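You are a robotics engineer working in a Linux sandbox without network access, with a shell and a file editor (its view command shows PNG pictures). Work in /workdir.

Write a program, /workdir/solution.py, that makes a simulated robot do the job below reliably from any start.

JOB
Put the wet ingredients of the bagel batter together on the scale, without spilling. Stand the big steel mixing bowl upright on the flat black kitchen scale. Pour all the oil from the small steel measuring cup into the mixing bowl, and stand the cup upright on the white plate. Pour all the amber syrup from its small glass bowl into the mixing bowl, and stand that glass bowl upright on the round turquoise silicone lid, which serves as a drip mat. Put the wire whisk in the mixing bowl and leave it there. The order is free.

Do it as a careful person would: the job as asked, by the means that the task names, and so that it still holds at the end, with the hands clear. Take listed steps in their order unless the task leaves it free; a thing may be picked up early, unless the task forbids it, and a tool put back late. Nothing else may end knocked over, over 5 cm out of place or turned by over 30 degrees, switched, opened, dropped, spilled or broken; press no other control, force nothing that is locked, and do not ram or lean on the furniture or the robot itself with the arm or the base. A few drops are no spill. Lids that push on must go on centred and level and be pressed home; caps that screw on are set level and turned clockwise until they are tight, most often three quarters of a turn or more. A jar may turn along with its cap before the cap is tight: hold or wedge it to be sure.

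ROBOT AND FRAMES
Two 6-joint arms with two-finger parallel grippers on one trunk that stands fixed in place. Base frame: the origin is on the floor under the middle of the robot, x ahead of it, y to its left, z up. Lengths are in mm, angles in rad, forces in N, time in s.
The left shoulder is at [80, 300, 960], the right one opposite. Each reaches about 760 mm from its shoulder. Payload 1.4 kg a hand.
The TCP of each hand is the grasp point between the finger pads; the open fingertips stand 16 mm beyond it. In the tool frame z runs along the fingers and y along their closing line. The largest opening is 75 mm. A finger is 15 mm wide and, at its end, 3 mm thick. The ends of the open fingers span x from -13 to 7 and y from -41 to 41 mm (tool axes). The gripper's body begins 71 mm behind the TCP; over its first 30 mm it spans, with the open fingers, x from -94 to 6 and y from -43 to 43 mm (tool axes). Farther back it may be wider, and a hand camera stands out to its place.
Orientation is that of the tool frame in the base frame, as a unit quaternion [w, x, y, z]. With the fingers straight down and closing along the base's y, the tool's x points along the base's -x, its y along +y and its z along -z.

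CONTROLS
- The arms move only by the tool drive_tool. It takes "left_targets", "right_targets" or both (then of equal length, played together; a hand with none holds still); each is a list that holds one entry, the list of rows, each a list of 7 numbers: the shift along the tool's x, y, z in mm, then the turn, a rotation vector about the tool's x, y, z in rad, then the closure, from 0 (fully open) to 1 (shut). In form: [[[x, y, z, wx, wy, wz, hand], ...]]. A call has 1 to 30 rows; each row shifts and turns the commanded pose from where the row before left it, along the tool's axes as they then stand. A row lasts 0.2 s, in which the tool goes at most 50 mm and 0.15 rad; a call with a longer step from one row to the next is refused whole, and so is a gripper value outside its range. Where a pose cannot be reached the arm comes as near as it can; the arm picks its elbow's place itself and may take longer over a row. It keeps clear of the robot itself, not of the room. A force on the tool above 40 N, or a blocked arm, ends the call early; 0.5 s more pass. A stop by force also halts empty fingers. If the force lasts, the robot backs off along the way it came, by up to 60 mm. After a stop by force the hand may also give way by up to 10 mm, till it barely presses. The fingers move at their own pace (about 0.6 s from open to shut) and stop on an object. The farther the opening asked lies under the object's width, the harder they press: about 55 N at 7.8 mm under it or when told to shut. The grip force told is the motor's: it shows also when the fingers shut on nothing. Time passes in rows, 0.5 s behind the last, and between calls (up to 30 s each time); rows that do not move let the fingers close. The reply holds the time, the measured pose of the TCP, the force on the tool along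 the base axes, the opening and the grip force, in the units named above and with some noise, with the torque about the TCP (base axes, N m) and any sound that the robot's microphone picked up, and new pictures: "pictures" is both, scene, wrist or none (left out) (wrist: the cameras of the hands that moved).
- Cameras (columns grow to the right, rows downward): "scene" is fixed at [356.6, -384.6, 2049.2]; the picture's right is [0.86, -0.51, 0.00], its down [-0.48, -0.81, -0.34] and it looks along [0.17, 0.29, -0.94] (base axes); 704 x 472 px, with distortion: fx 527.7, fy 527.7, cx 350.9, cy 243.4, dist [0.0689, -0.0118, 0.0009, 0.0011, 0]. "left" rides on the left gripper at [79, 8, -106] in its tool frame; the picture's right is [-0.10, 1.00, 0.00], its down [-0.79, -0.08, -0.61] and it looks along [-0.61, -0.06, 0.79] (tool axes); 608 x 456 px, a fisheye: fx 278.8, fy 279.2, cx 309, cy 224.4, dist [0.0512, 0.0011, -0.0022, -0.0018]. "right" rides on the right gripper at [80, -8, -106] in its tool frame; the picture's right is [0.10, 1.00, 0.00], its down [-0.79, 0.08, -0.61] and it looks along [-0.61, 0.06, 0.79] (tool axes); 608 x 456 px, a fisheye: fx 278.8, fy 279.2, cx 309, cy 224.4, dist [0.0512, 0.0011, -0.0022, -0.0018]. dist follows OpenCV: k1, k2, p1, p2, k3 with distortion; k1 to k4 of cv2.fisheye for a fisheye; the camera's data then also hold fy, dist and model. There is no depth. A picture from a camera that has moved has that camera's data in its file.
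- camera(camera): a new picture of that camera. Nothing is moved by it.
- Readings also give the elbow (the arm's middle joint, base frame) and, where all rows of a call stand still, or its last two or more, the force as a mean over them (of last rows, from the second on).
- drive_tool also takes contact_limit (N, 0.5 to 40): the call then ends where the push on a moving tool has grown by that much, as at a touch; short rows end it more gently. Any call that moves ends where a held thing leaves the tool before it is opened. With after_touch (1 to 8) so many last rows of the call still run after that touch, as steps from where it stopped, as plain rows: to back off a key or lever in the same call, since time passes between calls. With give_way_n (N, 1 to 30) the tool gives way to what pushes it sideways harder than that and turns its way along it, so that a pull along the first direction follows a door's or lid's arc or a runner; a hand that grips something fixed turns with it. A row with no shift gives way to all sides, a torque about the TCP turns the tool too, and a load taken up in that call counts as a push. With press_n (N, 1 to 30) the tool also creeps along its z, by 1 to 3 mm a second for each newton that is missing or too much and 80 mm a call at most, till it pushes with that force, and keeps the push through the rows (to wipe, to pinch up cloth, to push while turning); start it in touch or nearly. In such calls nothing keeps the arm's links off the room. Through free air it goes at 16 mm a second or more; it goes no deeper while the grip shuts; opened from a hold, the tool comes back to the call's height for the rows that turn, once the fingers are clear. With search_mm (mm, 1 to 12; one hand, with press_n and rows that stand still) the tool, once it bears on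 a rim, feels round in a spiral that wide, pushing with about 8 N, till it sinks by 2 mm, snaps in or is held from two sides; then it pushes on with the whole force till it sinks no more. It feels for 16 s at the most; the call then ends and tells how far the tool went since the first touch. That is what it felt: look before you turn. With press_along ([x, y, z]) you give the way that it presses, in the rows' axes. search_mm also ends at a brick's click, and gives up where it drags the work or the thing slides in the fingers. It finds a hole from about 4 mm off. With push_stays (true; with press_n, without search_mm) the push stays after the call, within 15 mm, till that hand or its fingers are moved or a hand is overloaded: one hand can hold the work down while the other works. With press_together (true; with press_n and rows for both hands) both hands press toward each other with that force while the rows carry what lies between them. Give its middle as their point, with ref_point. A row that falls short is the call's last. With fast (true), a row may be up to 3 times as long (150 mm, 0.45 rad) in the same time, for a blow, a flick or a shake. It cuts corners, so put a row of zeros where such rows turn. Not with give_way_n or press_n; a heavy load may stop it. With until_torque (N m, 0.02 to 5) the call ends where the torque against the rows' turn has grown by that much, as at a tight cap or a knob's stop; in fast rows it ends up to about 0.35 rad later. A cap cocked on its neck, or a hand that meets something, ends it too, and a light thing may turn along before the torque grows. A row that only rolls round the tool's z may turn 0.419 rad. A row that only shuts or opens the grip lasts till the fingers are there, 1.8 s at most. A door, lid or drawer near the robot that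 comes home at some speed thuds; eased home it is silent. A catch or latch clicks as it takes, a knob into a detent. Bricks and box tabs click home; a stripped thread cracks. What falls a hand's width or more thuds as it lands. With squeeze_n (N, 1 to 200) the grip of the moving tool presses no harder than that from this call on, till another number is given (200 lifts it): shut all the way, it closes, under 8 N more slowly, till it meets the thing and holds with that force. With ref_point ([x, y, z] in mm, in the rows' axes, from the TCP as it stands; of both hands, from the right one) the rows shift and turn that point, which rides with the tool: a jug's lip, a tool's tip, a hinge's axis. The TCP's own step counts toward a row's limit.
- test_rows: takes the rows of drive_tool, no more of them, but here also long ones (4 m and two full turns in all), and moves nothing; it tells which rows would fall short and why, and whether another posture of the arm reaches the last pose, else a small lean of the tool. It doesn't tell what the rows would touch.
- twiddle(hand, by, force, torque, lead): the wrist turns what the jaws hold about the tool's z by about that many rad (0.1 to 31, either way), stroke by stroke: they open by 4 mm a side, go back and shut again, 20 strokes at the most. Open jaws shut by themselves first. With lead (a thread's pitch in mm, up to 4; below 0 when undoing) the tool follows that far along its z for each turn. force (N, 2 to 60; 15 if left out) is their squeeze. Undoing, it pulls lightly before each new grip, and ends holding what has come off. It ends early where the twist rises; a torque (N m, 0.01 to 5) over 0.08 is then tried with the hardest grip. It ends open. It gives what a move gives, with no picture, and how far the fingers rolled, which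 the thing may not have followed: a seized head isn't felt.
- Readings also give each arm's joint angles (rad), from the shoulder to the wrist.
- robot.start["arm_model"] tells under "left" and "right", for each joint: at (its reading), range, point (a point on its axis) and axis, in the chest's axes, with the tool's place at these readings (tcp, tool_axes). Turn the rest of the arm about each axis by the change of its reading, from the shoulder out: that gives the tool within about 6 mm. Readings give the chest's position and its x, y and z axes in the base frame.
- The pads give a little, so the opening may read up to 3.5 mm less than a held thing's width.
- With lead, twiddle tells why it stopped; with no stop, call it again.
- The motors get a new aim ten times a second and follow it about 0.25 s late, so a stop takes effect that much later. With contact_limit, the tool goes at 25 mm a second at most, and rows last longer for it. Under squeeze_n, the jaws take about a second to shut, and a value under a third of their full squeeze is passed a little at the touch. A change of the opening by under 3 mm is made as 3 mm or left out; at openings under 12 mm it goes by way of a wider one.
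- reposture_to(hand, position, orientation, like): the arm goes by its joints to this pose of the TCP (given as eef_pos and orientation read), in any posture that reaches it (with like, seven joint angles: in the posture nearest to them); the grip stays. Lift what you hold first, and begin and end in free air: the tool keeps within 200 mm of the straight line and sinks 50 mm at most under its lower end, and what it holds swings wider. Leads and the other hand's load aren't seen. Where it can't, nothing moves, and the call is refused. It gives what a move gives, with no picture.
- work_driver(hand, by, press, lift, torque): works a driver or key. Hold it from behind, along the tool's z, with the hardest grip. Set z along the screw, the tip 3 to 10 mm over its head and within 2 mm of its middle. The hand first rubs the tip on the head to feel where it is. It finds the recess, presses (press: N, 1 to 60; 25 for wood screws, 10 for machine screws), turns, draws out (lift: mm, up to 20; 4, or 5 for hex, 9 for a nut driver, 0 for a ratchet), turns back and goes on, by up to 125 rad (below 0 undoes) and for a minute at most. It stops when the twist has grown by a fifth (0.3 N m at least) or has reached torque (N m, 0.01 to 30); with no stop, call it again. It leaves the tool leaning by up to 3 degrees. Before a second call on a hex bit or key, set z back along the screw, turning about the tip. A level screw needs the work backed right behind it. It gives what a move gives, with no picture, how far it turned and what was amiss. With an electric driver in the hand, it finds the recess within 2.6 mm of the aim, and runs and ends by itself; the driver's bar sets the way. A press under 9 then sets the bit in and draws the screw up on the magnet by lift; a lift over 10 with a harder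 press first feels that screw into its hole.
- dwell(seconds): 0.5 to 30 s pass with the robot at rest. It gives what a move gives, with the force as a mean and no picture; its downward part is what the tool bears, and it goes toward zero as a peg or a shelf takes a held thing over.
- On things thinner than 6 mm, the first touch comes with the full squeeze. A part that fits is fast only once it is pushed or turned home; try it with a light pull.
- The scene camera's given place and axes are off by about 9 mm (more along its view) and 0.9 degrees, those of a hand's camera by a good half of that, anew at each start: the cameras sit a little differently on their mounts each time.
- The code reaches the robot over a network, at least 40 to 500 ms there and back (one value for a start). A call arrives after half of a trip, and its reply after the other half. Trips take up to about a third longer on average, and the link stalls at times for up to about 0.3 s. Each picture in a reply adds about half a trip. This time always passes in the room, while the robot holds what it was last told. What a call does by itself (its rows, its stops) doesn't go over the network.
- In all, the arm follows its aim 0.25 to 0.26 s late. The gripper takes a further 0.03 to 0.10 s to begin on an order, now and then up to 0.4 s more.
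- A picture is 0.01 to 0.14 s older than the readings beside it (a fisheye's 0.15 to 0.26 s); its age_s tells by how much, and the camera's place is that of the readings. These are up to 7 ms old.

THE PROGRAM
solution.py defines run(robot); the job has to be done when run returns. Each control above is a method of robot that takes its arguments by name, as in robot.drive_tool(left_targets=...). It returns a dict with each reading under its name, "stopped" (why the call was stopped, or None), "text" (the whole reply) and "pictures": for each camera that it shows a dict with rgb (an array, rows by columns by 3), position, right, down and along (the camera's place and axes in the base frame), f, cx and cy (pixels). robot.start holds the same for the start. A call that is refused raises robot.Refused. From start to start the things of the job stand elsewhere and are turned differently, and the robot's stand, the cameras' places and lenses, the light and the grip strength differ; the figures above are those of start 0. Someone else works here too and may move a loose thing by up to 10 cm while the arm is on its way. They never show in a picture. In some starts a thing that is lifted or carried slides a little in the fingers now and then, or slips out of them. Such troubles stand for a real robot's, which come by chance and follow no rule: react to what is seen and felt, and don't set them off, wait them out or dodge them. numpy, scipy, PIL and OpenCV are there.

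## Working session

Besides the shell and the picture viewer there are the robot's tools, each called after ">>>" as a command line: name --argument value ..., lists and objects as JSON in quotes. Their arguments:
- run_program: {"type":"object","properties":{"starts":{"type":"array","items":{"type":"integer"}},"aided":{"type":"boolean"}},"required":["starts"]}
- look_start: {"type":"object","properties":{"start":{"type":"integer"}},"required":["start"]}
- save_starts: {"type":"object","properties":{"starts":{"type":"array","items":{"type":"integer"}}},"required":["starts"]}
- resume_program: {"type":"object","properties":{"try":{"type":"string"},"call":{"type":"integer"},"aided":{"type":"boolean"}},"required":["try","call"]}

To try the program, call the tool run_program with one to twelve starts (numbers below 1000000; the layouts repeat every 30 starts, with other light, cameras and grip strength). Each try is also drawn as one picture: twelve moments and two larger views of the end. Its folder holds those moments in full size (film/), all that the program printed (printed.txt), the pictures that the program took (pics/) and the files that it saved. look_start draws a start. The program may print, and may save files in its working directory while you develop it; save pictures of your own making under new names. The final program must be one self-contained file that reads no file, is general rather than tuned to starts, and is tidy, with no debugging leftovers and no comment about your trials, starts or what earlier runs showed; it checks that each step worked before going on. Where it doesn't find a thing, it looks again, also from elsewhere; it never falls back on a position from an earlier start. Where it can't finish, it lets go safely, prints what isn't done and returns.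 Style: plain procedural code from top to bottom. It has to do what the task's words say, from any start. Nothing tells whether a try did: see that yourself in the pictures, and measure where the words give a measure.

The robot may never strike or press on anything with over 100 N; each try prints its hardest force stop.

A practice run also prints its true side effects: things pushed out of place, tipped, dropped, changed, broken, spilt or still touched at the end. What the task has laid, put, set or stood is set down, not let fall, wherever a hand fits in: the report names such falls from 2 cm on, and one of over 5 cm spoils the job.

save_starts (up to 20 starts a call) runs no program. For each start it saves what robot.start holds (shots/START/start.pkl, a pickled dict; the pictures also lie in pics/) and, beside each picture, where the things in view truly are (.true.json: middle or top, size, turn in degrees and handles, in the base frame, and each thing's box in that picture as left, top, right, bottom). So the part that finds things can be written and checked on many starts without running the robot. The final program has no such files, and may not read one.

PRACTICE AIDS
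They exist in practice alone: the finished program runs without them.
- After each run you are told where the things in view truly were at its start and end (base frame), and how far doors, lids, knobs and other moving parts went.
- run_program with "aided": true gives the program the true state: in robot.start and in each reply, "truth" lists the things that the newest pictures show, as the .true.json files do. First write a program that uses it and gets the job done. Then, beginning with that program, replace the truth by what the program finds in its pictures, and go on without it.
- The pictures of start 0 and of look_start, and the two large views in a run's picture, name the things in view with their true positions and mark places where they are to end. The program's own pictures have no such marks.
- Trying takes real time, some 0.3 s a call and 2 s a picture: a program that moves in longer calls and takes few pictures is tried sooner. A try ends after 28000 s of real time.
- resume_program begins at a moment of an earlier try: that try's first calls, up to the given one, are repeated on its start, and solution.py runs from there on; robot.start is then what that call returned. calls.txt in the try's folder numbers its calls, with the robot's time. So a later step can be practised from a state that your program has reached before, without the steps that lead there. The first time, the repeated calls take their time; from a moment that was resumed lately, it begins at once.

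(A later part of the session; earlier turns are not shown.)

View /workdir/runs/035_start46/film.png

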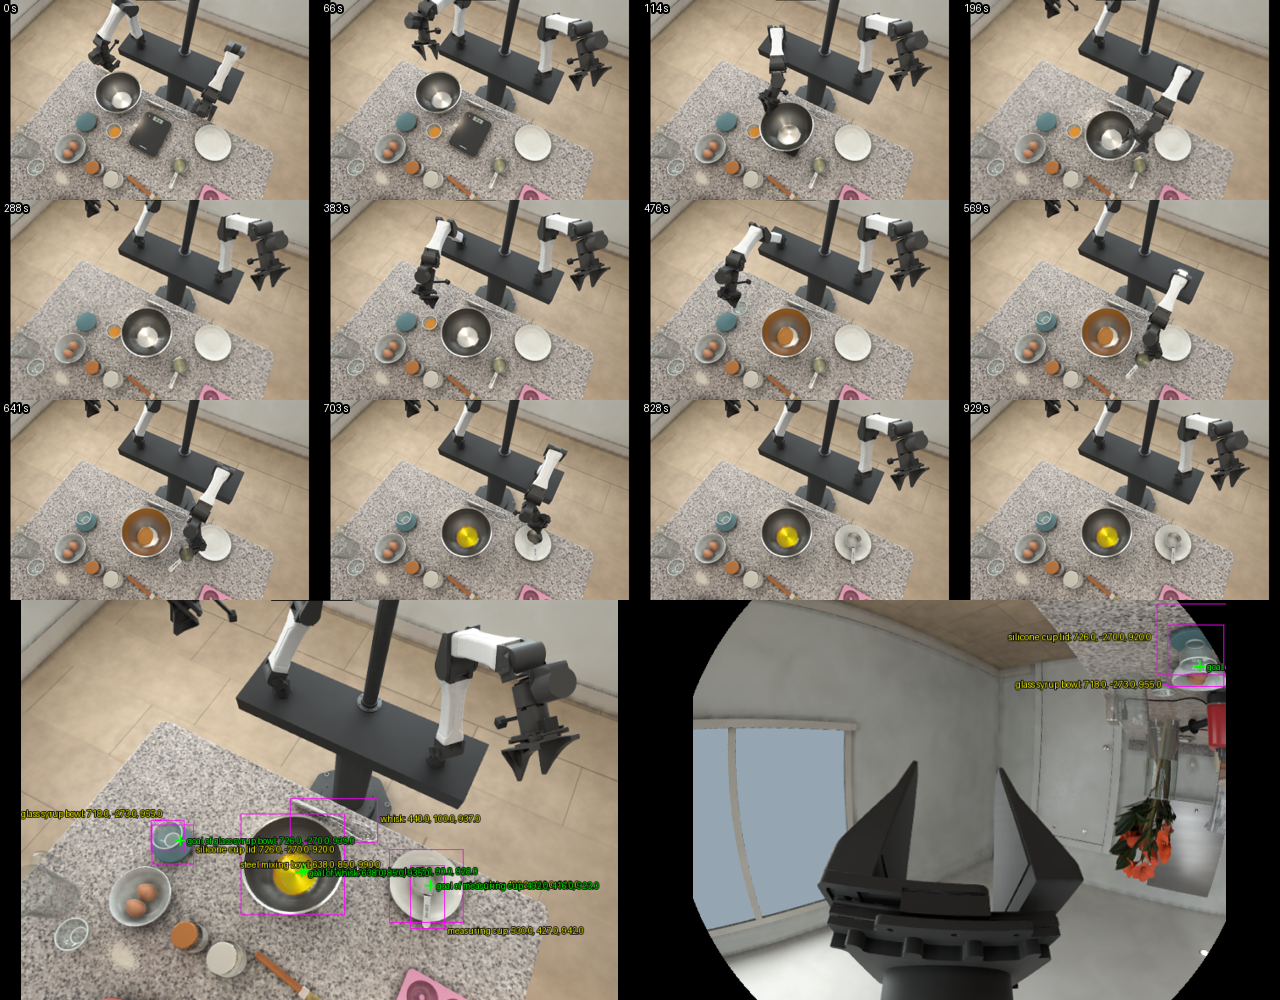

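```bash
cd /workdir; ls; wc -l src/*.py; cat src/g_job.py
```

```text
__pycache__
dev
old
pics
runs
shots
solution.py
src
start0
  148 src/a_kin.py
  175 src/b_geo.py
  158 src/c_move.py
  208 src/d_cam.py
  171 src/e_scene.py
  182 src/f_plan.py
  334 src/g_job.py
 1376 total


# ---------------------------------------------------------------- keeping track of the things

FAR_OUTLINE = {"bowl": 0.36, "cup": 0.37, "glass": 0.42, "lid": 0.46, "plate": 0.46}
NEAR_OUTLINE = {"cup": 0.33, "glass": 0.3, "lid": 0.42, "plate": 0.38}
FAINT_OUTLINE = 0.3  # enough for a vessel that the scene camera shows in the same place
LEAST_WIDTH = 1.5
HOLD_SPREAD = {"bowl": (5, 5, 10, 9, 9, 0), "cup": (4, 4, 5, 7, 7, 0), "glass": (3, 3, 4, 5, 5, 0)}
GRIP_WIDTHS = {"bowl": (LEAST_WIDTH, 22), "cup": (LEAST_WIDTH, 15), "glass": (LEAST_WIDTH, 15), "whisk": (16, 26)}


def look(bot, view, *names):
    """Renew the places of those things that show in a view; returns the names of those that do not."""
    cues, hidden = cues_of(view), []
    for name in names:
        pose = find(bot, view, cues, name)
        if pose is None:
            hidden.append(name)
        else:
            bot["things"][name] = pose
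    return hidden


def look_from_hands(bot, name):
    """Look for a thing from above with the hands' cameras, first where it was seen last."""
    things = bot["things"]
    last = [things[name][0]] if name in things else []
    for spot in last + list(grid([470, 700], [-360, -120, 120, 360], [COUNTER]).T):
        arm = min(bot["arms"], key=lambda arm: norm(spot - arm["base"]))
        near = np.r_[arm["side"] * heading_of(spot - arm["base"]), 0.4, 1.5, 1.1, PARKED[4:]]
        travel(bot, arm, plan_look(things, arm, name, spot, 400, 58, near))
        hidden = look(bot, hand_view(bot, arm), name)
        park(bot, arm)
        if not hidden:
            return True
    return False


def survey(bot):
    """With both arms parked, find all things anew, but for a target that is covered by what stands on it."""
    covered = [TARGET[name] for name, pose in bot["things"].items() if name in PROFILE and on_target(pose)]
    for name in look(bot, scene_view(bot), *without(LEAST_MATCH, *covered)):
        if name not in bot["lost"] and not look_from_hands(bot, name):
            bot["lost"].add(name)
        if name in bot["lost"]:
            bot["things"].pop(name, None)


def check_place(bot, name):
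    """Make sure from above that a thing has not been moved; tells whether it shows at all."""
    before = bot["things"][name]
    hidden = look(bot, scene_view(bot), name)
    if norm((bot["things"][name][0] - before[0]) * FLAT) > 20:
        raise Setback(f"the {name} has been moved")
    bot["things"][name] = before
    return not hidden


def sight(bot, arm, name, spread, least):
    """Fit a standing thing's outline in the hand's picture, after a check from above.

    Its height and uprightness are known, so they tell how the hand truly lies. What is left over
    corrects the thing's place, and with it all that the scene camera has given.
    """
    seen = check_place(bot, name)
    view, (position, tool), guess = hand_view(bot, arm), hand_pose(bot, arm), bot["things"][name]
    (at, axes), clarity = fit_pose(view, name, guess, spread, position)
    if clarity > (FAINT_OUTLINE if seen and name in PROFILE else least):
        righting = turn(np.cross(axes[:, 2], UP))
        shift = position + righting @ (at - position) - guess[0]
        arm["skew"], arm["sag"] = arm["skew"] @ tool.T @ righting @ tool, arm["sag"] + shift[2]
        bot["scene shift"] = bot["scene shift"] + shift * FLAT
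        bot["things"].update({other: (pose[0] + shift * FLAT, pose[1]) for other, pose in bot["things"].items()})
    elif not seen:
        raise Setback(f"the {name} does not show where it was")


def sight_whisk(bot, arm, least, leeway):
    """Correct the whisk's place from the hand's picture."""
    before = bot["things"]["whisk"]
    pose, match = fit_handle(hand_view(bot, arm), before, leeway)
    if match < least or norm(pose[0] - before[0] + (pose[1] - before[1]) @ WHISK_GRIP) > leeway:
        raise Setback("the whisk does not show where it was")
    bot["things"]["whisk"] = pose


def sight_from_afar(bot, arm, name, q):
    """On the way to these joint angles, stop where the hand's camera shows a thing well, and sight it."""
    things = bot["things"]
    if name == "whisk":
        travel(bot, arm, raised(arm, q, 110))
        sight_whisk(bot, arm, 0.48, 150)
    else:
        top, steepness = things[name][0] + HEIGHT[name] * UP, 54 if name == "bowl" else 33
        travel(bot, arm, plan_look(things, arm, name, top, 150 + 1.3 * RADIUS[name], steepness, raised(arm, q, 90)))
        sight(bot, arm, name, (16, 16, 6, 3, 3, 0), FAR_OUTLINE[name])


def sight_from_near(bot, arm, name):
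    """Sight a thing once more from just above it. The mixing bowl is too big for that, and it hides the scale."""
    if name == "whisk":
        sight_whisk(bot, arm, 0.45, 30)
    elif name == "bowl":
        check_place(bot, name)
    elif name != "scale":
        sight(bot, arm, name, (6, 6, 7, 1.5, 1.5, 0), NEAR_OUTLINE[name])


def in_hand(bot, arm):
    return arm["holds"] is not None and grip_width(bot, arm) > LEAST_WIDTH


def check_hold(bot, arm):
    if not in_hand(bot, arm):
        raise Setback(f"the {arm['holds']} has slipped out of the hand")


def measure_hold(bot, arm):
    """Correct a vessel's hold from pictures, since it may turn or slide between the fingers."""
    name = arm["holds"]
    check_hold(bot, arm)
    if name == "whisk":
        return
    view, tool = hand_view(bot, arm), hand_pose(bot, arm)
    pose, clarity = fit_pose(view, name, thing_pose(arm["hold"], tool), HOLD_SPREAD[name], tool[0])
    if name == "bowl":
        pose, clarity = fit_pose(scene_view(bot), name, pose, (12, 12, 0, 0, 0, 0))
    if clarity > CLEAR_OUTLINE:
        arm["hold"] = hold_of(tool, pose)


def grip_depth(arm):
    """How far the fingertips reach down the wall of the held vessel."""
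    at, axes = arm["hold"]
    return HEIGHT[arm["holds"]] - ([0, 0, 16] - at) @ axes[:, 2]


# ---------------------------------------------------------------- taking, pouring and putting


def hover(bot, arm, q):
    height = {None: 50, "bowl": 55}.get(arm["holds"], 35)
    travel(bot, arm, raised(arm, q, height + 5))
    settle(bot, arm, raised(arm, q, height), 4)


def let_go(bot, arm):
    """Open the fingers, and note where the thing is left."""
    name, pose = arm["holds"], thing_pose(arm["hold"], hand_pose(bot, arm))
    arm["holds"], bot["things"][name] = None, pose if name == "whisk" else standing(bot["things"], name, pose)
    set_opening(bot, arm, OPENING[name], 5)


def set_down(bot, arm, q):
    """From just above these joint angles, lower the held thing, give its weight over and let go."""
    settle(bot, arm, raised(arm, q, 25), 3)
    check_hold(bot, arm)
    lower(bot, arm, tool_pose(arm, q)[0][2], 6)
    follow(bot, arm, raised(arm, joints(bot, arm), -16), 0.25)
    let_go(bot, arm)


def take(bot, name):
    """Grip a thing and lift it; returns the arm that holds it."""
    things = bot["things"]
    arm, side, x = choose_grip(bot["arms"], things, name)[1:]
    if arm is None:
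        raise Setback(f"the {name} is out of reach")

    def grip(guess=None):
        x[:] = plan_grip(things, name, arm, side, guess)[0]
        return solve_arm(arm, *grip_of(name, things[name], side, x)[0])[0]

    set_opening(bot, arm, OPENING[name], 1)
    sight_from_afar(bot, arm, name, grip(x.copy()))
    hover(bot, arm, grip())
    sight_from_near(bot, arm, name)
    settle(bot, arm, raised(arm, grip(x.copy()), 40))
    lower(bot, arm, grip_of(name, things[name], side, x)[0][0][2] - 25 * (name == "whisk"))
    if name == "whisk":
        sight_whisk(bot, arm, 0.33, 20)
    pose, hold, _ = grip_of(name, things[name], side, x)
    missed = hand_pose(bot, arm)[0] - pose[0]
    if missed[2] > (25 if name == "whisk" else 9):
        arm["berth"] = min(arm["berth"] + 4, 8)
        raise Setback(f"the fingers did not get down around the {name}")
    arm["holds"], arm["hold"] = name, (hold[0] - pose[1].T @ missed * [1, 0, name != "whisk"], hold[1])
    arm["taken from"] = things.pop(name)
    set_opening(bot, arm, 0, 5)
    if not GRIP_WIDTHS[name][0] < grip_width(bot, arm) < GRIP_WIDTHS[name][1]:
        let_go(bot, arm)
        raise Setback(f"the fingers missed the {name}")
    lift = np.array([raised(arm, arm["aim"], 25), plan_aloft(things, arm, arm["taken from"], 65)])
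    follow(bot, arm, raised(arm, lift, LOAD_SAG[name]), 0.35)
    measure_hold(bot, arm)
    if name in WALL and grip_depth(arm) < 0.3 * WALL[name][2]:
        raise Setback(f"the {name} hangs by its very rim")
    return arm


def pour(bot, arm):
    """Tip the held vessel over the mixing bowl, let it drain and right it again."""
    name = arm["holds"]
    look(bot, scene_view(bot), "bowl")
    stops, off = plan_pour(bot["things"], arm)
    if off > POUR_RADIUS:
        raise Setback(f"there is no safe way to pour from the {name}")
    travel(bot, arm, stops[0])
    settle(bot, arm, stops[0], 6)
    check_place(bot, "bowl")
    check_hold(bot, arm)
    stops += arm["aim"] - stops[0]
    try:
        follow(bot, arm, stops[1:], 0.25)
        bot["readings"] = bot["robot"].dwell(seconds=DRAIN_TIME[name])
        bot["emptied"].add(name)
    finally:
        follow(bot, arm, stops[norm((stops - arm["aim"]) * LEVERS).argmin()::-1], 0.5)


def put(bot, arm):
    """Set the held thing down in its place."""
    things, name, target = bot["things"], arm["holds"], TARGET[arm["holds"]]
    check_hold(bot, arm)
    if not on_target(arm["taken from"]):
        look(bot, scene_view(bot), target)
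    if name != "bowl":
        sight_from_afar(bot, arm, target, plan_rest(things, arm)[1])
        measure_hold(bot, arm)
    plan, rest = plan_rest(things, arm)
    hover(bot, arm, rest)
    sight_from_near(bot, arm, target)
    measure_hold(bot, arm)
    set_down(bot, arm, plan_rest(things, arm, plan)[1])
    if name == "whisk":
        follow(bot, arm, solve_arm(arm, *drawn_back(tool_pose(arm, arm["aim"])))[0], 0.3)


def deliver(bot, arm):
    """Empty the held thing if it is to pour, and put it in its place; both are tried up to three times."""
    for _ in range(3):
        try:
            if is_full(bot, arm["holds"]):
                pour(bot, arm)
            put(bot, arm)
        except Setback as trouble:
            print("Setback:", trouble)
        if not in_hand(bot, arm):
            return


def clear_hands(bot):
    """Set back what could not be delivered, draw the fingers off and park the arms."""
    for arm in bot["arms"]:
        if in_hand(bot, arm):
            back = plan_aloft(bot["things"], arm, arm["taken from"], 0)
            hover(bot, arm, back)
            set_down(bot, arm, back)
        if arm["holds"]:
            let_go(bot, arm)
        if norm(arm["aim"] - PARKED) > 0.01:
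            follow(bot, arm, raised(arm, arm["aim"], 75), 0.4)
            park(bot, arm)


# ---------------------------------------------------------------- the job

STEPS = {"bowl": "stand the mixing bowl on the scale", "glass": "pour the syrup and stand its bowl on the lid",
         "cup": "pour the oil and stand its cup on the plate", "whisk": "put the whisk in the mixing bowl"}


def new_bot(robot):
    bot = {"robot": robot, "readings": robot.start, "arms": [], "things": {}, "scene shift": np.zeros(3),
           "emptied": set(), "lost": set(), "tries": dict.fromkeys(STEPS, 0)}
    for name, side in (("left", -1), ("right", 1)):
        arm = {"name": name, "side": side, "base": BASES[name], "skew": np.eye(3), "sag": USUAL_SAG,
               "mount": np.zeros(3), "berth": 0, "opening": FULL_OPENING, "holds": None}
        bot["arms"].append(dict(arm, aim=joints(bot, arm)))
    return bot


def get_ready(bot, arm):
    """Draw an arm back from the counter, then up and out of the scene camera's view."""
    follow(bot, arm, [arm["aim"] + [0, -0.25, 0.25, 0, 0, 0], np.r_[arm["aim"][0], PARKED[1:]], PARKED])
    calibrate_mount(bot, arm)
    anchor(bot, arm, PARKED)


def open_steps(bot):
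    return [name for name in STEPS if not in_place(bot["things"], name) or is_full(bot, name)]


def workable_steps(bot):
    return [name for name in open_steps(bot) if bot["tries"][name] < 6 and {"bowl", name, TARGET[name]} <= set(bot["things"])]


def make_way(bot):
    """If on the scale the mixing bowl hampers the grip on the glass, it has to wait on the counter until that is done."""
    things = bot["things"]
    if "glass" not in workable_steps(bot) or "scale" not in things:
        things.pop("spot", None)
    elif "spot" not in things:
        places = things["bowl"][0] if in_place(things, "bowl") else seat_of(things, "bowl"), find_spot(scene_view(bot), things)
        if places[1] is not None:
            on_scale, aside = (choose_grip(bot["arms"], dict(things, bowl=(at, np.eye(3))), "glass")[0] for at in places)
            if aside + 15 < on_scale:
                things["spot"] = places[1], np.eye(3)


def run(robot):
    bot = new_bot(robot)
    for arm in bot["arms"]:
        try:
            get_ready(bot, arm)
        except (Setback, robot.Refused) as trouble:
            print("Setback:", trouble)
    for _ in range(28):
        try:
            clear_hands(bot)
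            survey(bot)
            make_way(bot)
            if not workable_steps(bot):
                break
            name = workable_steps(bot)[0]
            bot["tries"][name] += 1
            deliver(bot, take(bot, name))
        except (Setback, robot.Refused) as trouble:
            print("Setback:", trouble)
    bot["things"].pop("spot", None)
    for name in open_steps(bot):
        print("Not done:", STEPS[name])
    if not open_steps(bot):
        print("All four steps are done.")
```

```bash
cd /workdir; cat src/a_kin.py src/b_geo.py src/c_move.py
```

```text
"""Stand the mixing bowl on the scale, pour syrup and oil into it and lay the whisk in it.

The scene camera finds the things, and a hand's camera corrects their places before each grip.
Every vessel is pinched by its wall. Lengths are in mm, angles in rad.
"""
import itertools

import cv2
import numpy as np
from scipy.spatial.transform import Rotation

DEG = np.pi / 180
UP = np.array([0.0, 0.0, 1.0])
FLAT = np.array([1.0, 1.0, 0.0])


class Setback(Exception):
    """A step did not work as planned."""


# ---------------------------------------------------------------- small mathematics
# Most functions take whole arrays of vectors, poses or joint angles at once.


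def turn(vector):
    """Rotation matrices of rotation vectors."""
    vector = np.array(vector, float)
    return Rotation.from_rotvec(vector.reshape(-1, 3)).as_matrix().reshape(vector.shape + (3,))


def turn_of(matrix):
    """Rotation vectors of rotation matrices."""
    return Rotation.from_matrix(np.array(matrix).reshape(-1, 3, 3)).as_rotvec().reshape(matrix.shape[:-1])


def about(axis, angle):
    return turn(np.multiply.outer(angle, np.eye(3)[axis]))


def apply(matrix, vector):
    return (matrix @ np.asarray(vector, float)[..., None])[..., 0]


def inverse(matrix):
    return np.swapaxes(matrix, -1, -2)


def norm(vector):
    return np.sqrt(np.einsum("...i,...i", vector, vector))


def unit(vector):
    return vector / (norm(vector)[..., None] + 1e-9)


def level(angle):
    """Horizontal unit vectors with these headings."""
    return np.stack([np.cos(angle), np.sin(angle), np.zeros_like(angle)], -1)


def heading_of(vector):
    return np.arctan2(vector[..., 1], vector[..., 0])


def tilt_of(axes):
    return np.arccos(np.clip(axes[..., 2, 2], -1, 1))


def short_of(value, wanted):
    return np.maximum(wanted - value, 0)


def grid(*values):
    """All combinations of the values, as one array for each."""
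    return np.array(list(itertools.product(*values)), float).T


def search(cost, guess, spread, rounds=10, count=160):
    """The parameters of least cost and that cost, by breeding the best samples with ever less noise."""
    random = np.random.default_rng(0)
    best, spread = np.array(guess, float, ndmin=2), np.array(spread, float)
    for share in np.geomspace(1, 0.04, rounds):
        one, two, three = best[random.integers(len(best), size=(3, count))]
        bred = one + random.random((count, 1))**2 * (two - three) + share * spread * random.standard_normal(one.shape)
        tried = np.vstack([best, bred])
        costs = cost(tried)
        best = tried[np.argsort(costs)[:count // 8]]
    return best[0], costs.min()


# ---------------------------------------------------------------- kinematics
# An arm is a dict. Its "skew" and "sag" tell how the hand truly lies against its readings.

BASES = {"left": np.array([60.0, 300, 960]), "right": np.array([60.0, -300, 960])}
UPPER_ARM, FOREARM, WRIST_LINK = 264.0, 252.25, 74.0
WRIST_TO_TCP = np.array([44.0, 0.0, 166.3])
LINK_TO_TOOL = np.array([[0.0, 0, 1], [0, 1, 0], [-1, 0, 0]])
ELBOW_ZERO = 1.811
JOINT_LOW = np.array([-2.583, -1.536, ELBOW_ZERO - np.pi / 2, -1.536, 0.035, -2.059])
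JOINT_HIGH = np.array([3.019, 2.059, 3.054, 1.536, 3.107, 2.059])
JOINT_SPARE = np.array([0.01, 0.01, 0.22, 0.01, 0.01, 0.01])
LONGEST_SPAN = 511.0  # of shoulder to forearm's end; a straighter arm reads forces that are not there
SHOULDER = np.eye(6)[1]


def arm_chain(arm, q):
    """Shoulder, elbow, forearm's end, wrist, wrist link's axes, TCP and tool axes, as read."""
    side, q = arm["side"], np.moveaxis(q, -1, 0)
    plane = about(2, side * q[0])
    shoulder = arm["base"] + 20 * plane[..., 0]
    elbow = shoulder + UPPER_ARM * (plane @ about(1, q[1] - np.pi / 2))[..., 0]
    end = elbow + FOREARM * (plane @ about(1, q[1] + q[2] - ELBOW_ZERO))[..., 0]
    link = plane @ about(1, q[1] + q[2] + q[3] - np.pi / 2)
    wrist = end + WRIST_LINK * link[..., 0]
    axes = link @ about(2, side * (np.pi / 2 - q[4])) @ about(0, side * q[5]) @ LINK_TO_TOOL
    return shoulder, elbow, end, wrist, link, wrist + axes @ WRIST_TO_TCP, axes


def tool_pose(arm, q):
    """Where the hand truly is at these joint angles: TCP and tool axes."""
    position, axes = arm_chain(arm, q)[5:]
    return position - arm["sag"] * UP, axes @ arm["skew"]


def solve_arm(arm, position, axes):
    """Joint angles for tool poses, and the slack left to the arm's limits (mm or degrees)."""
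    side, axes = arm["side"], axes @ arm["skew"].T
    wrist = position + arm["sag"] * UP - axes @ WRIST_TO_TCP - arm["base"]
    heading = heading_of(wrist)
    m = about(2, -heading) @ axes @ LINK_TO_TOOL.T
    yaw = np.arcsin(np.clip(m[..., 1, 0], -1, 1))
    pitch = np.arctan2(-m[..., 2, 0], m[..., 0, 0])
    roll = np.arctan2(-m[..., 1, 2], m[..., 1, 1])
    out = norm(wrist[..., :2]) - 20 - WRIST_LINK * np.cos(pitch)
    up = wrist[..., 2] + WRIST_LINK * np.sin(pitch)
    span = np.hypot(out, up)
    bend = np.arccos((np.clip(span, 100, LONGEST_SPAN)**2 - UPPER_ARM**2 - FOREARM**2) / (2 * UPPER_ARM * FOREARM))
    upper = np.arctan2(-up, out) - np.arctan2(FOREARM * np.sin(bend), UPPER_ARM + FOREARM * np.cos(bend))
    q = np.stack([side * heading, upper + np.pi / 2, bend + ELBOW_ZERO - np.pi / 2,
                  pitch - upper - bend + np.pi / 2 - ELBOW_ZERO, np.pi / 2 - side * yaw, side * roll], -1)
    to_limits = np.delete(np.minimum(q - JOINT_LOW, JOINT_HIGH - q), 2, -1).min(-1) / DEG
    return q, np.minimum.reduce([LONGEST_SPAN + 1 - span, span - 170, to_limits, 75 - np.abs(yaw) / DEG])


def raised(arm, q, height):
    """Joint angles with the hand higher by a turn of the shoulder alone, which is the truest move."""
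    reach = norm((arm_chain(arm, q)[5] - arm["base"]) * FLAT) - 20
    return q - np.multiply.outer(height / np.maximum(reach, 200), SHOULDER)


# ---------------------------------------------------------------- shapes and clearance
# A thing is a pose (at, axes): the middle of its underside, or for the whisk that of its axis.
# x runs toward the cup's handle, the whisk's wires and the scale's far end.

COUNTER, COUNTER_EDGE, BACK_ROW = 910.0, 380.0, 865.0
HEIGHT = {"bowl": 125.0, "cup": 52.0, "glass": 50.0, "lid": 20.0, "plate": 20.0, "scale": 18.0, "whisk": 0.0, "spot": 0.0}
RADIUS = {"bowl": 129.0, "cup": 39.0, "glass": 42.0, "lid": 57.0, "plate": 99.0, "scale": 139.0, "spot": 0.0}
SEAT = {"scale": np.array([18.0, 0, 18]), "lid": np.array([0.0, 0, 20]), "plate": np.array([0.0, 0, 8])}
TARGET = {"bowl": "scale", "glass": "lid", "cup": "plate", "whisk": "bowl"}
LEEWAY = {"bowl": 25.0, "glass": 19.0, "cup": 45.0, "spot": 50.0}
DRAIN_TIME = {"glass": 22.0, "cup": 8.0}
PROFILE = {
    "bowl": np.array([[0, 6], [54.5, 6], [76, 21], [99, 46], [113, 76], [120, 121], [127, 122.0]]),
    "cup": np.array([[0, 2], [34, 2], [35.5, 46], [37, 50.0]]),
    "glass": np.array([[0, 2], [20, 2], [32, 15], [37.5, 30], [39.8, 48.0]]),
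}
SCALE_HALF = np.array([110.0, 85.0])
CUP_HANDLE = np.array([[x, 0, 50, 9.0] for x in range(48, 121, 12)])
WHISK_BALLS = np.array([[x, 0, 0, 10.0] for x in range(-134, -13, 15)]
                       + [[5, 0, 0, 9], [25, 0, 0, 13], [52, 0, 0, 20], [85, 0, 0, 26], [117, 0, 0, 27]])
WHISK_HANDLE, WHISK_GRIP, WHISK_BALLOON = np.array([[-76, 0, 0], [-106, 0, 0], [117, 0, 0.0]])
WHISK_HEIGHT, WHISK_SLOPE, WHISK_LEAN = 19.3, 3.7 * DEG, 35 * DEG
SMALL_RING, LARGE_RING = (level(np.arange(0, 360, step) * DEG) for step in (45, 20))


def shell_balls(name):
    """Balls (x, y, z, radius) that cover a thing, in its own frame."""
    if name == "whisk":
        return WHISK_BALLS
    ring = LARGE_RING if name == "bowl" else SMALL_RING
    balls = np.vstack([np.c_[ring * r + UP * z, np.full(len(ring), 2)] for r, z in PROFILE[name][[1, -3, -1]]])
    return np.vstack([balls, CUP_HANDLE]) if name == "cup" else balls


def finger_balls(opening):
    back = np.array([0, 8, 16, 26, 38, 52.0])
    low, high, thick = 5 + 0.1 * back, -2 - 0.75 * back, np.interp(back, [0, 12, 52], [3, 4.5, 14])
    edges = [np.c_[x, y + 0 * back, 16 - back, 0 * back] for x, y in ((low, 0), (low, thick), (high, 0))]
    one = np.vstack(edges + [[[0, 16, -58, 15], [-30, 10, -58, 15], [-62, 10, -62, 13]]]) + [0, opening / 2, 0, 0]
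    return np.vstack([one, one * [1, -1, 1, 1]])


def hand_balls(arm):
    """The gripper's body, the wrist's barrel, the camera's stalk and the camera, in the tool frame."""
    body = [[x, y, -80, 18] for x in (-10, -44, -78) for y in (-28, 28)]
    barrel = [[-44, 0, z, 32] for z in (-112, -145, -180)]
    y = -8.0 * arm["side"]
    return np.array(body + barrel + [[10, y, -128, 7], [35, y, -124, 7], [58, y, -120, 7], [86, y, -115, 16 + arm["berth"]]])


def placed(balls, position, axes):
    """Balls of a frame in the base frame: middles (poses x balls x 3) and radii."""
    return position[..., None, :] + balls[:, :3] @ inverse(axes), balls[:, 3]


def arm_balls(arm, q):
    """Balls that cover an arm up to its fingers: ten on the upper arm and forearm first, the camera last."""
    shoulder, elbow, end, wrist, link = arm_chain(arm, q)[:5]
    along = unit(end - elbow)
    root = elbow + 14 * along + 58 * np.cross(along, link[..., 1])
    links = [shoulder + (elbow - shoulder) * t for t in (0.5, 0.75)] + [elbow]
    links += [root + (end - root) * t for t in np.linspace(0, 1, 7)] + [wrist + 65 * link[..., 2]]
    hand, radii = placed(hand_balls(arm), *tool_pose(arm, q))
    return np.concatenate([np.stack(links, -2), hand], -2), np.r_[36, 36, 42, [32] * 6, 36, 40, radii]


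def box_distance(outside):
    """Signed distance to a box, from how far a point lies beyond each pair of its sides."""
    return norm(np.maximum(outside, 0)) + np.minimum(outside.max(-1), 0)


def distance_to(name, local):
    """Distance to a thing from points in its own frame."""
    if name == "whisk":
        return (norm(local[..., None, :] - WHISK_BALLS[::2, :3]) - WHISK_BALLS[::2, 3] - 3).min(-1)
    above = np.abs(local[..., 2:] - HEIGHT[name] / 2) - HEIGHT[name] / 2
    radial = norm(local[..., :2])[..., None]
    if name == "scale":
        return box_distance(np.concatenate([np.abs(local[..., :2]) - SCALE_HALF - 11, above], -1))
    if name not in PROFILE:
        return box_distance(np.concatenate([radial - RADIUS[name], above], -1))
    start, step = PROFILE[name][:-1], np.diff(PROFILE[name], axis=0)
    offset = np.concatenate([radial, local[..., 2:]], -1)[..., None, :] - start
    share = np.clip((offset * step).sum(-1) / (step**2).sum(-1), 0, 1)
    distance = norm(offset - share[..., None] * step).min(-1) - 2
    if name == "cup":
        return np.minimum(distance, box_distance(np.abs(local - [82, 0, 50]) - [45, 10, 2]))
    return distance


def gap(middles, radii, things, counter=True):
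    """Least room between the balls and the things, the counter and what stands at its back."""
    room = np.full(middles.shape[:-1], 200.0)
    if counter:
        room = box_distance(np.stack([COUNTER_EDGE - middles[..., 0], middles[..., 2] - COUNTER], -1))
        room = np.minimum(room, box_distance(middles[..., ::2] * [-1, 1] + [BACK_ROW, -COUNTER - 130]))
    for name, (at, axes) in things.items():
        near = norm(middles - at - UP * HEIGHT[name] / 2) - radii < (140 if name == "glass" else 220)
        room[near] = np.minimum(room[near], distance_to(name, (middles[near] - at) @ axes))
    return (room - radii).min(-1)


def without(things, *names):
    return {name: pose for name, pose in things.items() if name not in names}


def standing(things, name, pose):
    """The upright pose at the height of what it stands on there: its target or the counter."""
    place = pose[0] * FLAT + COUNTER * UP
    if name in PROFILE and TARGET[name] in things:
        at, axes = things[TARGET[name]]
        place[..., 2] += SEAT[TARGET[name]][2] * (distance_to(TARGET[name], (place - at) @ axes + UP) < 0)
    return place, about(2, heading_of(pose[1][:, 0]))


def on_target(pose):
    return pose[0][2] > COUNTER + 4


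def seat_of(things, name):
    """The middle of a vessel's target, or the spot where the mixing bowl has to wait."""
    if name == "bowl" and "spot" in things:
        return things["spot"][0]
    at, axes = things[TARGET[name]]
    return at + axes @ SEAT[TARGET[name]]


def in_place(things, name):
    """Whether a vessel stands on its seat, or the whisk leans in the mixing bowl."""
    if name not in things or TARGET[name] not in things:
        return False
    if name == "whisk":
        return norm(things[name][0] - things["bowl"][0] - 100 * UP) < 90
    return norm((things[name][0] - seat_of(things, name)) * FLAT) < LEEWAY["spot" if name == "bowl" and "spot" in things else name]


def room_around(arm, q, things, front=None):
    """Room around the arm and the balls in `front` (tool frame), and between camera and forearm."""
    middles, radii = arm_balls(arm, q)
    own = (norm(middles[..., :10, :] - middles[..., -1:, :]) - radii[:10] - radii[-1]).min(-1)
    room = np.minimum(gap(middles, radii, things), own - 10)
    return room if front is None else np.minimum(room, gap(*placed(front, *tool_pose(arm, q)), things))


def strain(arm, pose, things, front=None, margin=25, rises=0):
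    """Joint angles for tool poses, and a cost for coming near the arm's limits or the things, there or higher up."""
    q, slack = solve_arm(arm, *pose)
    room = room_around(arm, np.stack([raised(arm, q, rise) for rise in np.ravel(rises)]), things, front).min(0)
    return q, 6 * short_of(slack, 1.5) + 0.3 * short_of(slack, 10) + 4 * short_of(room, 6) + 0.5 * short_of(room, margin)


# A hold is the pose of a held thing in the tool frame.


def hold_of(tool, thing):
    return apply(inverse(tool[1]), thing[0] - tool[0]), inverse(tool[1]) @ thing[1]


def thing_pose(hold, tool):
    return tool[0] + apply(tool[1], hold[0]), tool[1] @ hold[1]


def holding_pose(hold, at, axes):
    """Tool poses that bring the held thing to these poses."""
    tool_axes = axes @ inverse(hold[1])
    return at - apply(tool_axes, hold[0]), tool_axes


def front_balls(arm):
    """The fingers and what they hold."""
    if arm["holds"] is None:
        return finger_balls(arm["opening"])
    return np.vstack([finger_balls(12), np.column_stack(placed(shell_balls(arm["holds"]), *arm["hold"]))])


# ---------------------------------------------------------------- motion
# bot holds the robot, its last readings, the arms and the things. An arm's "aim" is its command.

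FULL_OPENING = 75.0
PARKED = np.array([-0.75, -0.45, 1.45, 1.1, np.pi / 2, 0])
LEVERS = np.array([550, 550, 400, 240, 180, 120.0])
USUAL_SAG = 2.0
LOAD_SAG = {None: 0, "bowl": 38, "glass": 8, "cup": 8, "whisk": 6}


def joints(bot, arm):
    return np.delete(bot["readings"][arm["name"] + "_joint angles"], 2)


def hand_pose(bot, arm):
    return tool_pose(arm, joints(bot, arm))


def grip_width(bot, arm):
    return bot["readings"][arm["name"] + "_grip_width"]


def is_full(bot, name):
    return name in DRAIN_TIME and name not in bot["emptied"]


def anchor(bot, arm, q):
    """Command these joint angles outright, so that the rows which follow start from a known pose."""
    arm["aim"] = q
    position, axes = arm_chain(arm, q)[5:]
    x, y, z, w = Rotation.from_matrix(axes).as_quat()
    bot["readings"] = bot["robot"].reposture_to(hand=arm["name"], position=position.tolist(), orientation=[w, x, y, z],
                                                like=np.insert(q, 2, 0).tolist())


def drive(bot, arm, path, **options):
    """Command these joint angles, one set a row."""
    for first in range(0, len(path), 30):
        part = np.vstack([arm["aim"], path[first:first + 30]])
        positions, axes = arm_chain(arm, part)[5:]
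        back = inverse(axes[:-1])
        closure = np.full(len(back), 1 - arm["opening"] / FULL_OPENING)
        rows = np.c_[apply(back, np.diff(positions, axis=0)), turn_of(back @ axes[1:]), closure]
        bot["readings"] = bot["robot"].drive_tool(**{arm["name"] + "_targets": [rows.tolist()]}, **options)
        arm["aim"] = part[-1]
        position, reached = arm_chain(arm, joints(bot, arm))[5:]
        astray = norm(position - positions[-1]) > 70 or norm(turn_of(reached.T @ axes[-1])) > 20 * DEG
        if bot["readings"]["stopped"] or astray:
            anchor(bot, arm, joints(bot, arm))
            raise Setback(f"the {arm['name']} arm did not get through")


def follow(bot, arm, stops, speed=1.0):
    """Run through these joint angles, starting and ending softly; speed 1 peaks at 200 mm/s."""
    stops = np.vstack([arm["aim"], np.clip(stops, JOINT_LOW + JOINT_SPARE, JOINT_HIGH - JOINT_SPARE)])
    fine = np.vstack([stops[:1]] + [np.linspace(a, b, 20)[1:] for a, b in zip(stops, stops[1:])])
    positions, axes = arm_chain(arm, fine)[5:]
    steps = np.maximum(norm(np.diff(positions, axis=0)) / 40, norm(turn_of(inverse(axes[:-1]) @ axes[1:])) / 0.12)
    length = np.r_[0, np.cumsum(steps + 1e-6)] / speed
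    count = int(length[-1] + min(length[-1], 3)) + 1
    pace = np.minimum(np.minimum(np.arange(1, count + 1), np.arange(count, 0, -1)), 4)
    marks = np.r_[np.cumsum(pace) / pace.sum(), 1] * length[-1]
    drive(bot, arm, np.stack([np.interp(marks, length, joint) for joint in fine.T], -1))


def set_opening(bot, arm, opening, rows=4, **options):
    arm["opening"] = opening
    drive(bot, arm, np.tile(arm["aim"], (rows, 1)), **options)


def settle(bot, arm, goal, within=2.0, tries=9):
    """Move the command on, past the joints' friction, until the soft arm reads the goal."""
    wanted, before = tool_pose(arm, goal), None
    for _ in range(tries):
        now = joints(bot, arm)
        position, axes = tool_pose(arm, now)
        if norm(position - wanted[0]) < within and norm(turn_of(axes.T @ wanted[1])) < 1.5 * DEG:
            return
        step = goal - now
        if before is not None:
            stuck = (np.abs(now - before) < 0.3 * np.abs(step)) & (np.abs(step) * LEVERS > 1)
            step += stuck * np.sign(step) * 2 / LEVERS
        before = now
        follow(bot, arm, goal + np.clip(arm["aim"] + step - goal, -0.1, 0.1), 0.4)


def lower(bot, arm, height, push=12):
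    """Turn the shoulder until the TCP is down at this height, or bears on something."""
    sinking, stalled = False, 0
    for _ in range(24):
        before = hand_pose(bot, arm)[0][2]
        if before < height + 1 or stalled > (push if sinking else push + 30):
            return
        step = min(max(before - height - 8, 4), 25, before - height + 1)
        follow(bot, arm, raised(arm, arm["aim"], -step), 0.3)
        sunk = before - hand_pose(bot, arm)[0][2]
        sinking = sinking or sunk > 0.6 * step
        stalled = 0 if sunk > 0.6 * step else stalled + step - sunk


def via_points(arm, q):
    """Joint angles above, beside and behind a posture, with the hand as level as it is there."""
    position, axes = tool_pose(arm, q)
    up, back, aside = grid([25, 55, 100, 160, 230], [0, 50, 120, 220], [-0.15, 0, 0.15])
    inward = unit((arm["base"] - position) * FLAT)
    points, slack = solve_arm(arm, position + np.outer(up, UP) + np.outer(back, inward), axes)
    points[:, 0] += aside
    return np.vstack([points[slack > 2], raised(arm, q, np.array([30, 60, 120, 200])), np.r_[q[0], PARKED[1:]]])


def find_route(bot, arm, start, goal, margin=28):
    """Stops on a short way to the goal that keeps the margin, or as much room as its two ends have."""
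    front, things, ends = front_balls(arm), bot["things"], np.array([start, goal])
    end_places, end_axes = tool_pose(arm, ends)
    end_room = room_around(arm, ends, things, front)

    def legs(a, b):
        q = np.linspace(*np.broadcast_arrays(a, b), 18, axis=-2)
        positions, axes = tool_pose(arm, q)
        room = room_around(arm, q, things, front)
        wanted = np.minimum(margin, (end_room + 0.25 * norm(positions[..., None, :] - end_places)).min(-1))
        lack = short_of(room, wanted - 2) + 10 * short_of(room, np.minimum(wanted - 4, 6))
        if is_full(bot, arm["holds"]):
            lack += 5 * short_of(max(tilt_of(end_axes @ arm["hold"][1]).max(), 19 * DEG), tilt_of(axes @ arm["hold"][1])) / DEG
        return norm((b - a) * LEVERS) + 40 * lack.max(-1), lack.max(-1)

    if legs(start, goal)[1] == 0:
        return [goal]
    leaving, arriving = (np.vstack([q, via_points(arm, q)]) for q in ends)
    (out_cost, out_lack), (in_cost, in_lack) = legs(start, leaving), legs(arriving, goal)
    least = out_cost[:, None] + in_cost + norm((leaving[:, None] - arriving) * LEVERS)
    order = np.argsort(least, axis=None)
    best = (np.inf,)
    for batch in np.array_split(order[:900], 12):
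        i, j = np.unravel_index(batch, least.shape)
        if least[i[0], j[0]] > best[0]:
            break
        cost, lack = legs(leaving[i], arriving[j])
        cost, lack = cost + out_cost[i] + in_cost[j], np.maximum.reduce([lack, out_lack[i], in_lack[j]])
        k = cost.argmin()
        best = min(best, (cost[k], lack[k], i[k], j[k]))
    if best[1] > 45:
        raise Setback(f"no free way for the {arm['name']} arm")
    return [leaving[best[2]], arriving[best[3]], goal]


def travel(bot, arm, goal):
    route = np.array(find_route(bot, arm, joints(bot, arm), goal))
    follow(bot, arm, raised(arm, route, LOAD_SAG[arm["holds"]]), 0.5 if arm["holds"] else 1.0)


def park(bot, arm):
    """Take the arm up and aside. How its hand truly lies has to be found anew after that."""
    travel(bot, arm, PARKED)
    anchor(bot, arm, PARKED)
    arm["skew"], arm["sag"] = np.eye(3), USUAL_SAG
```

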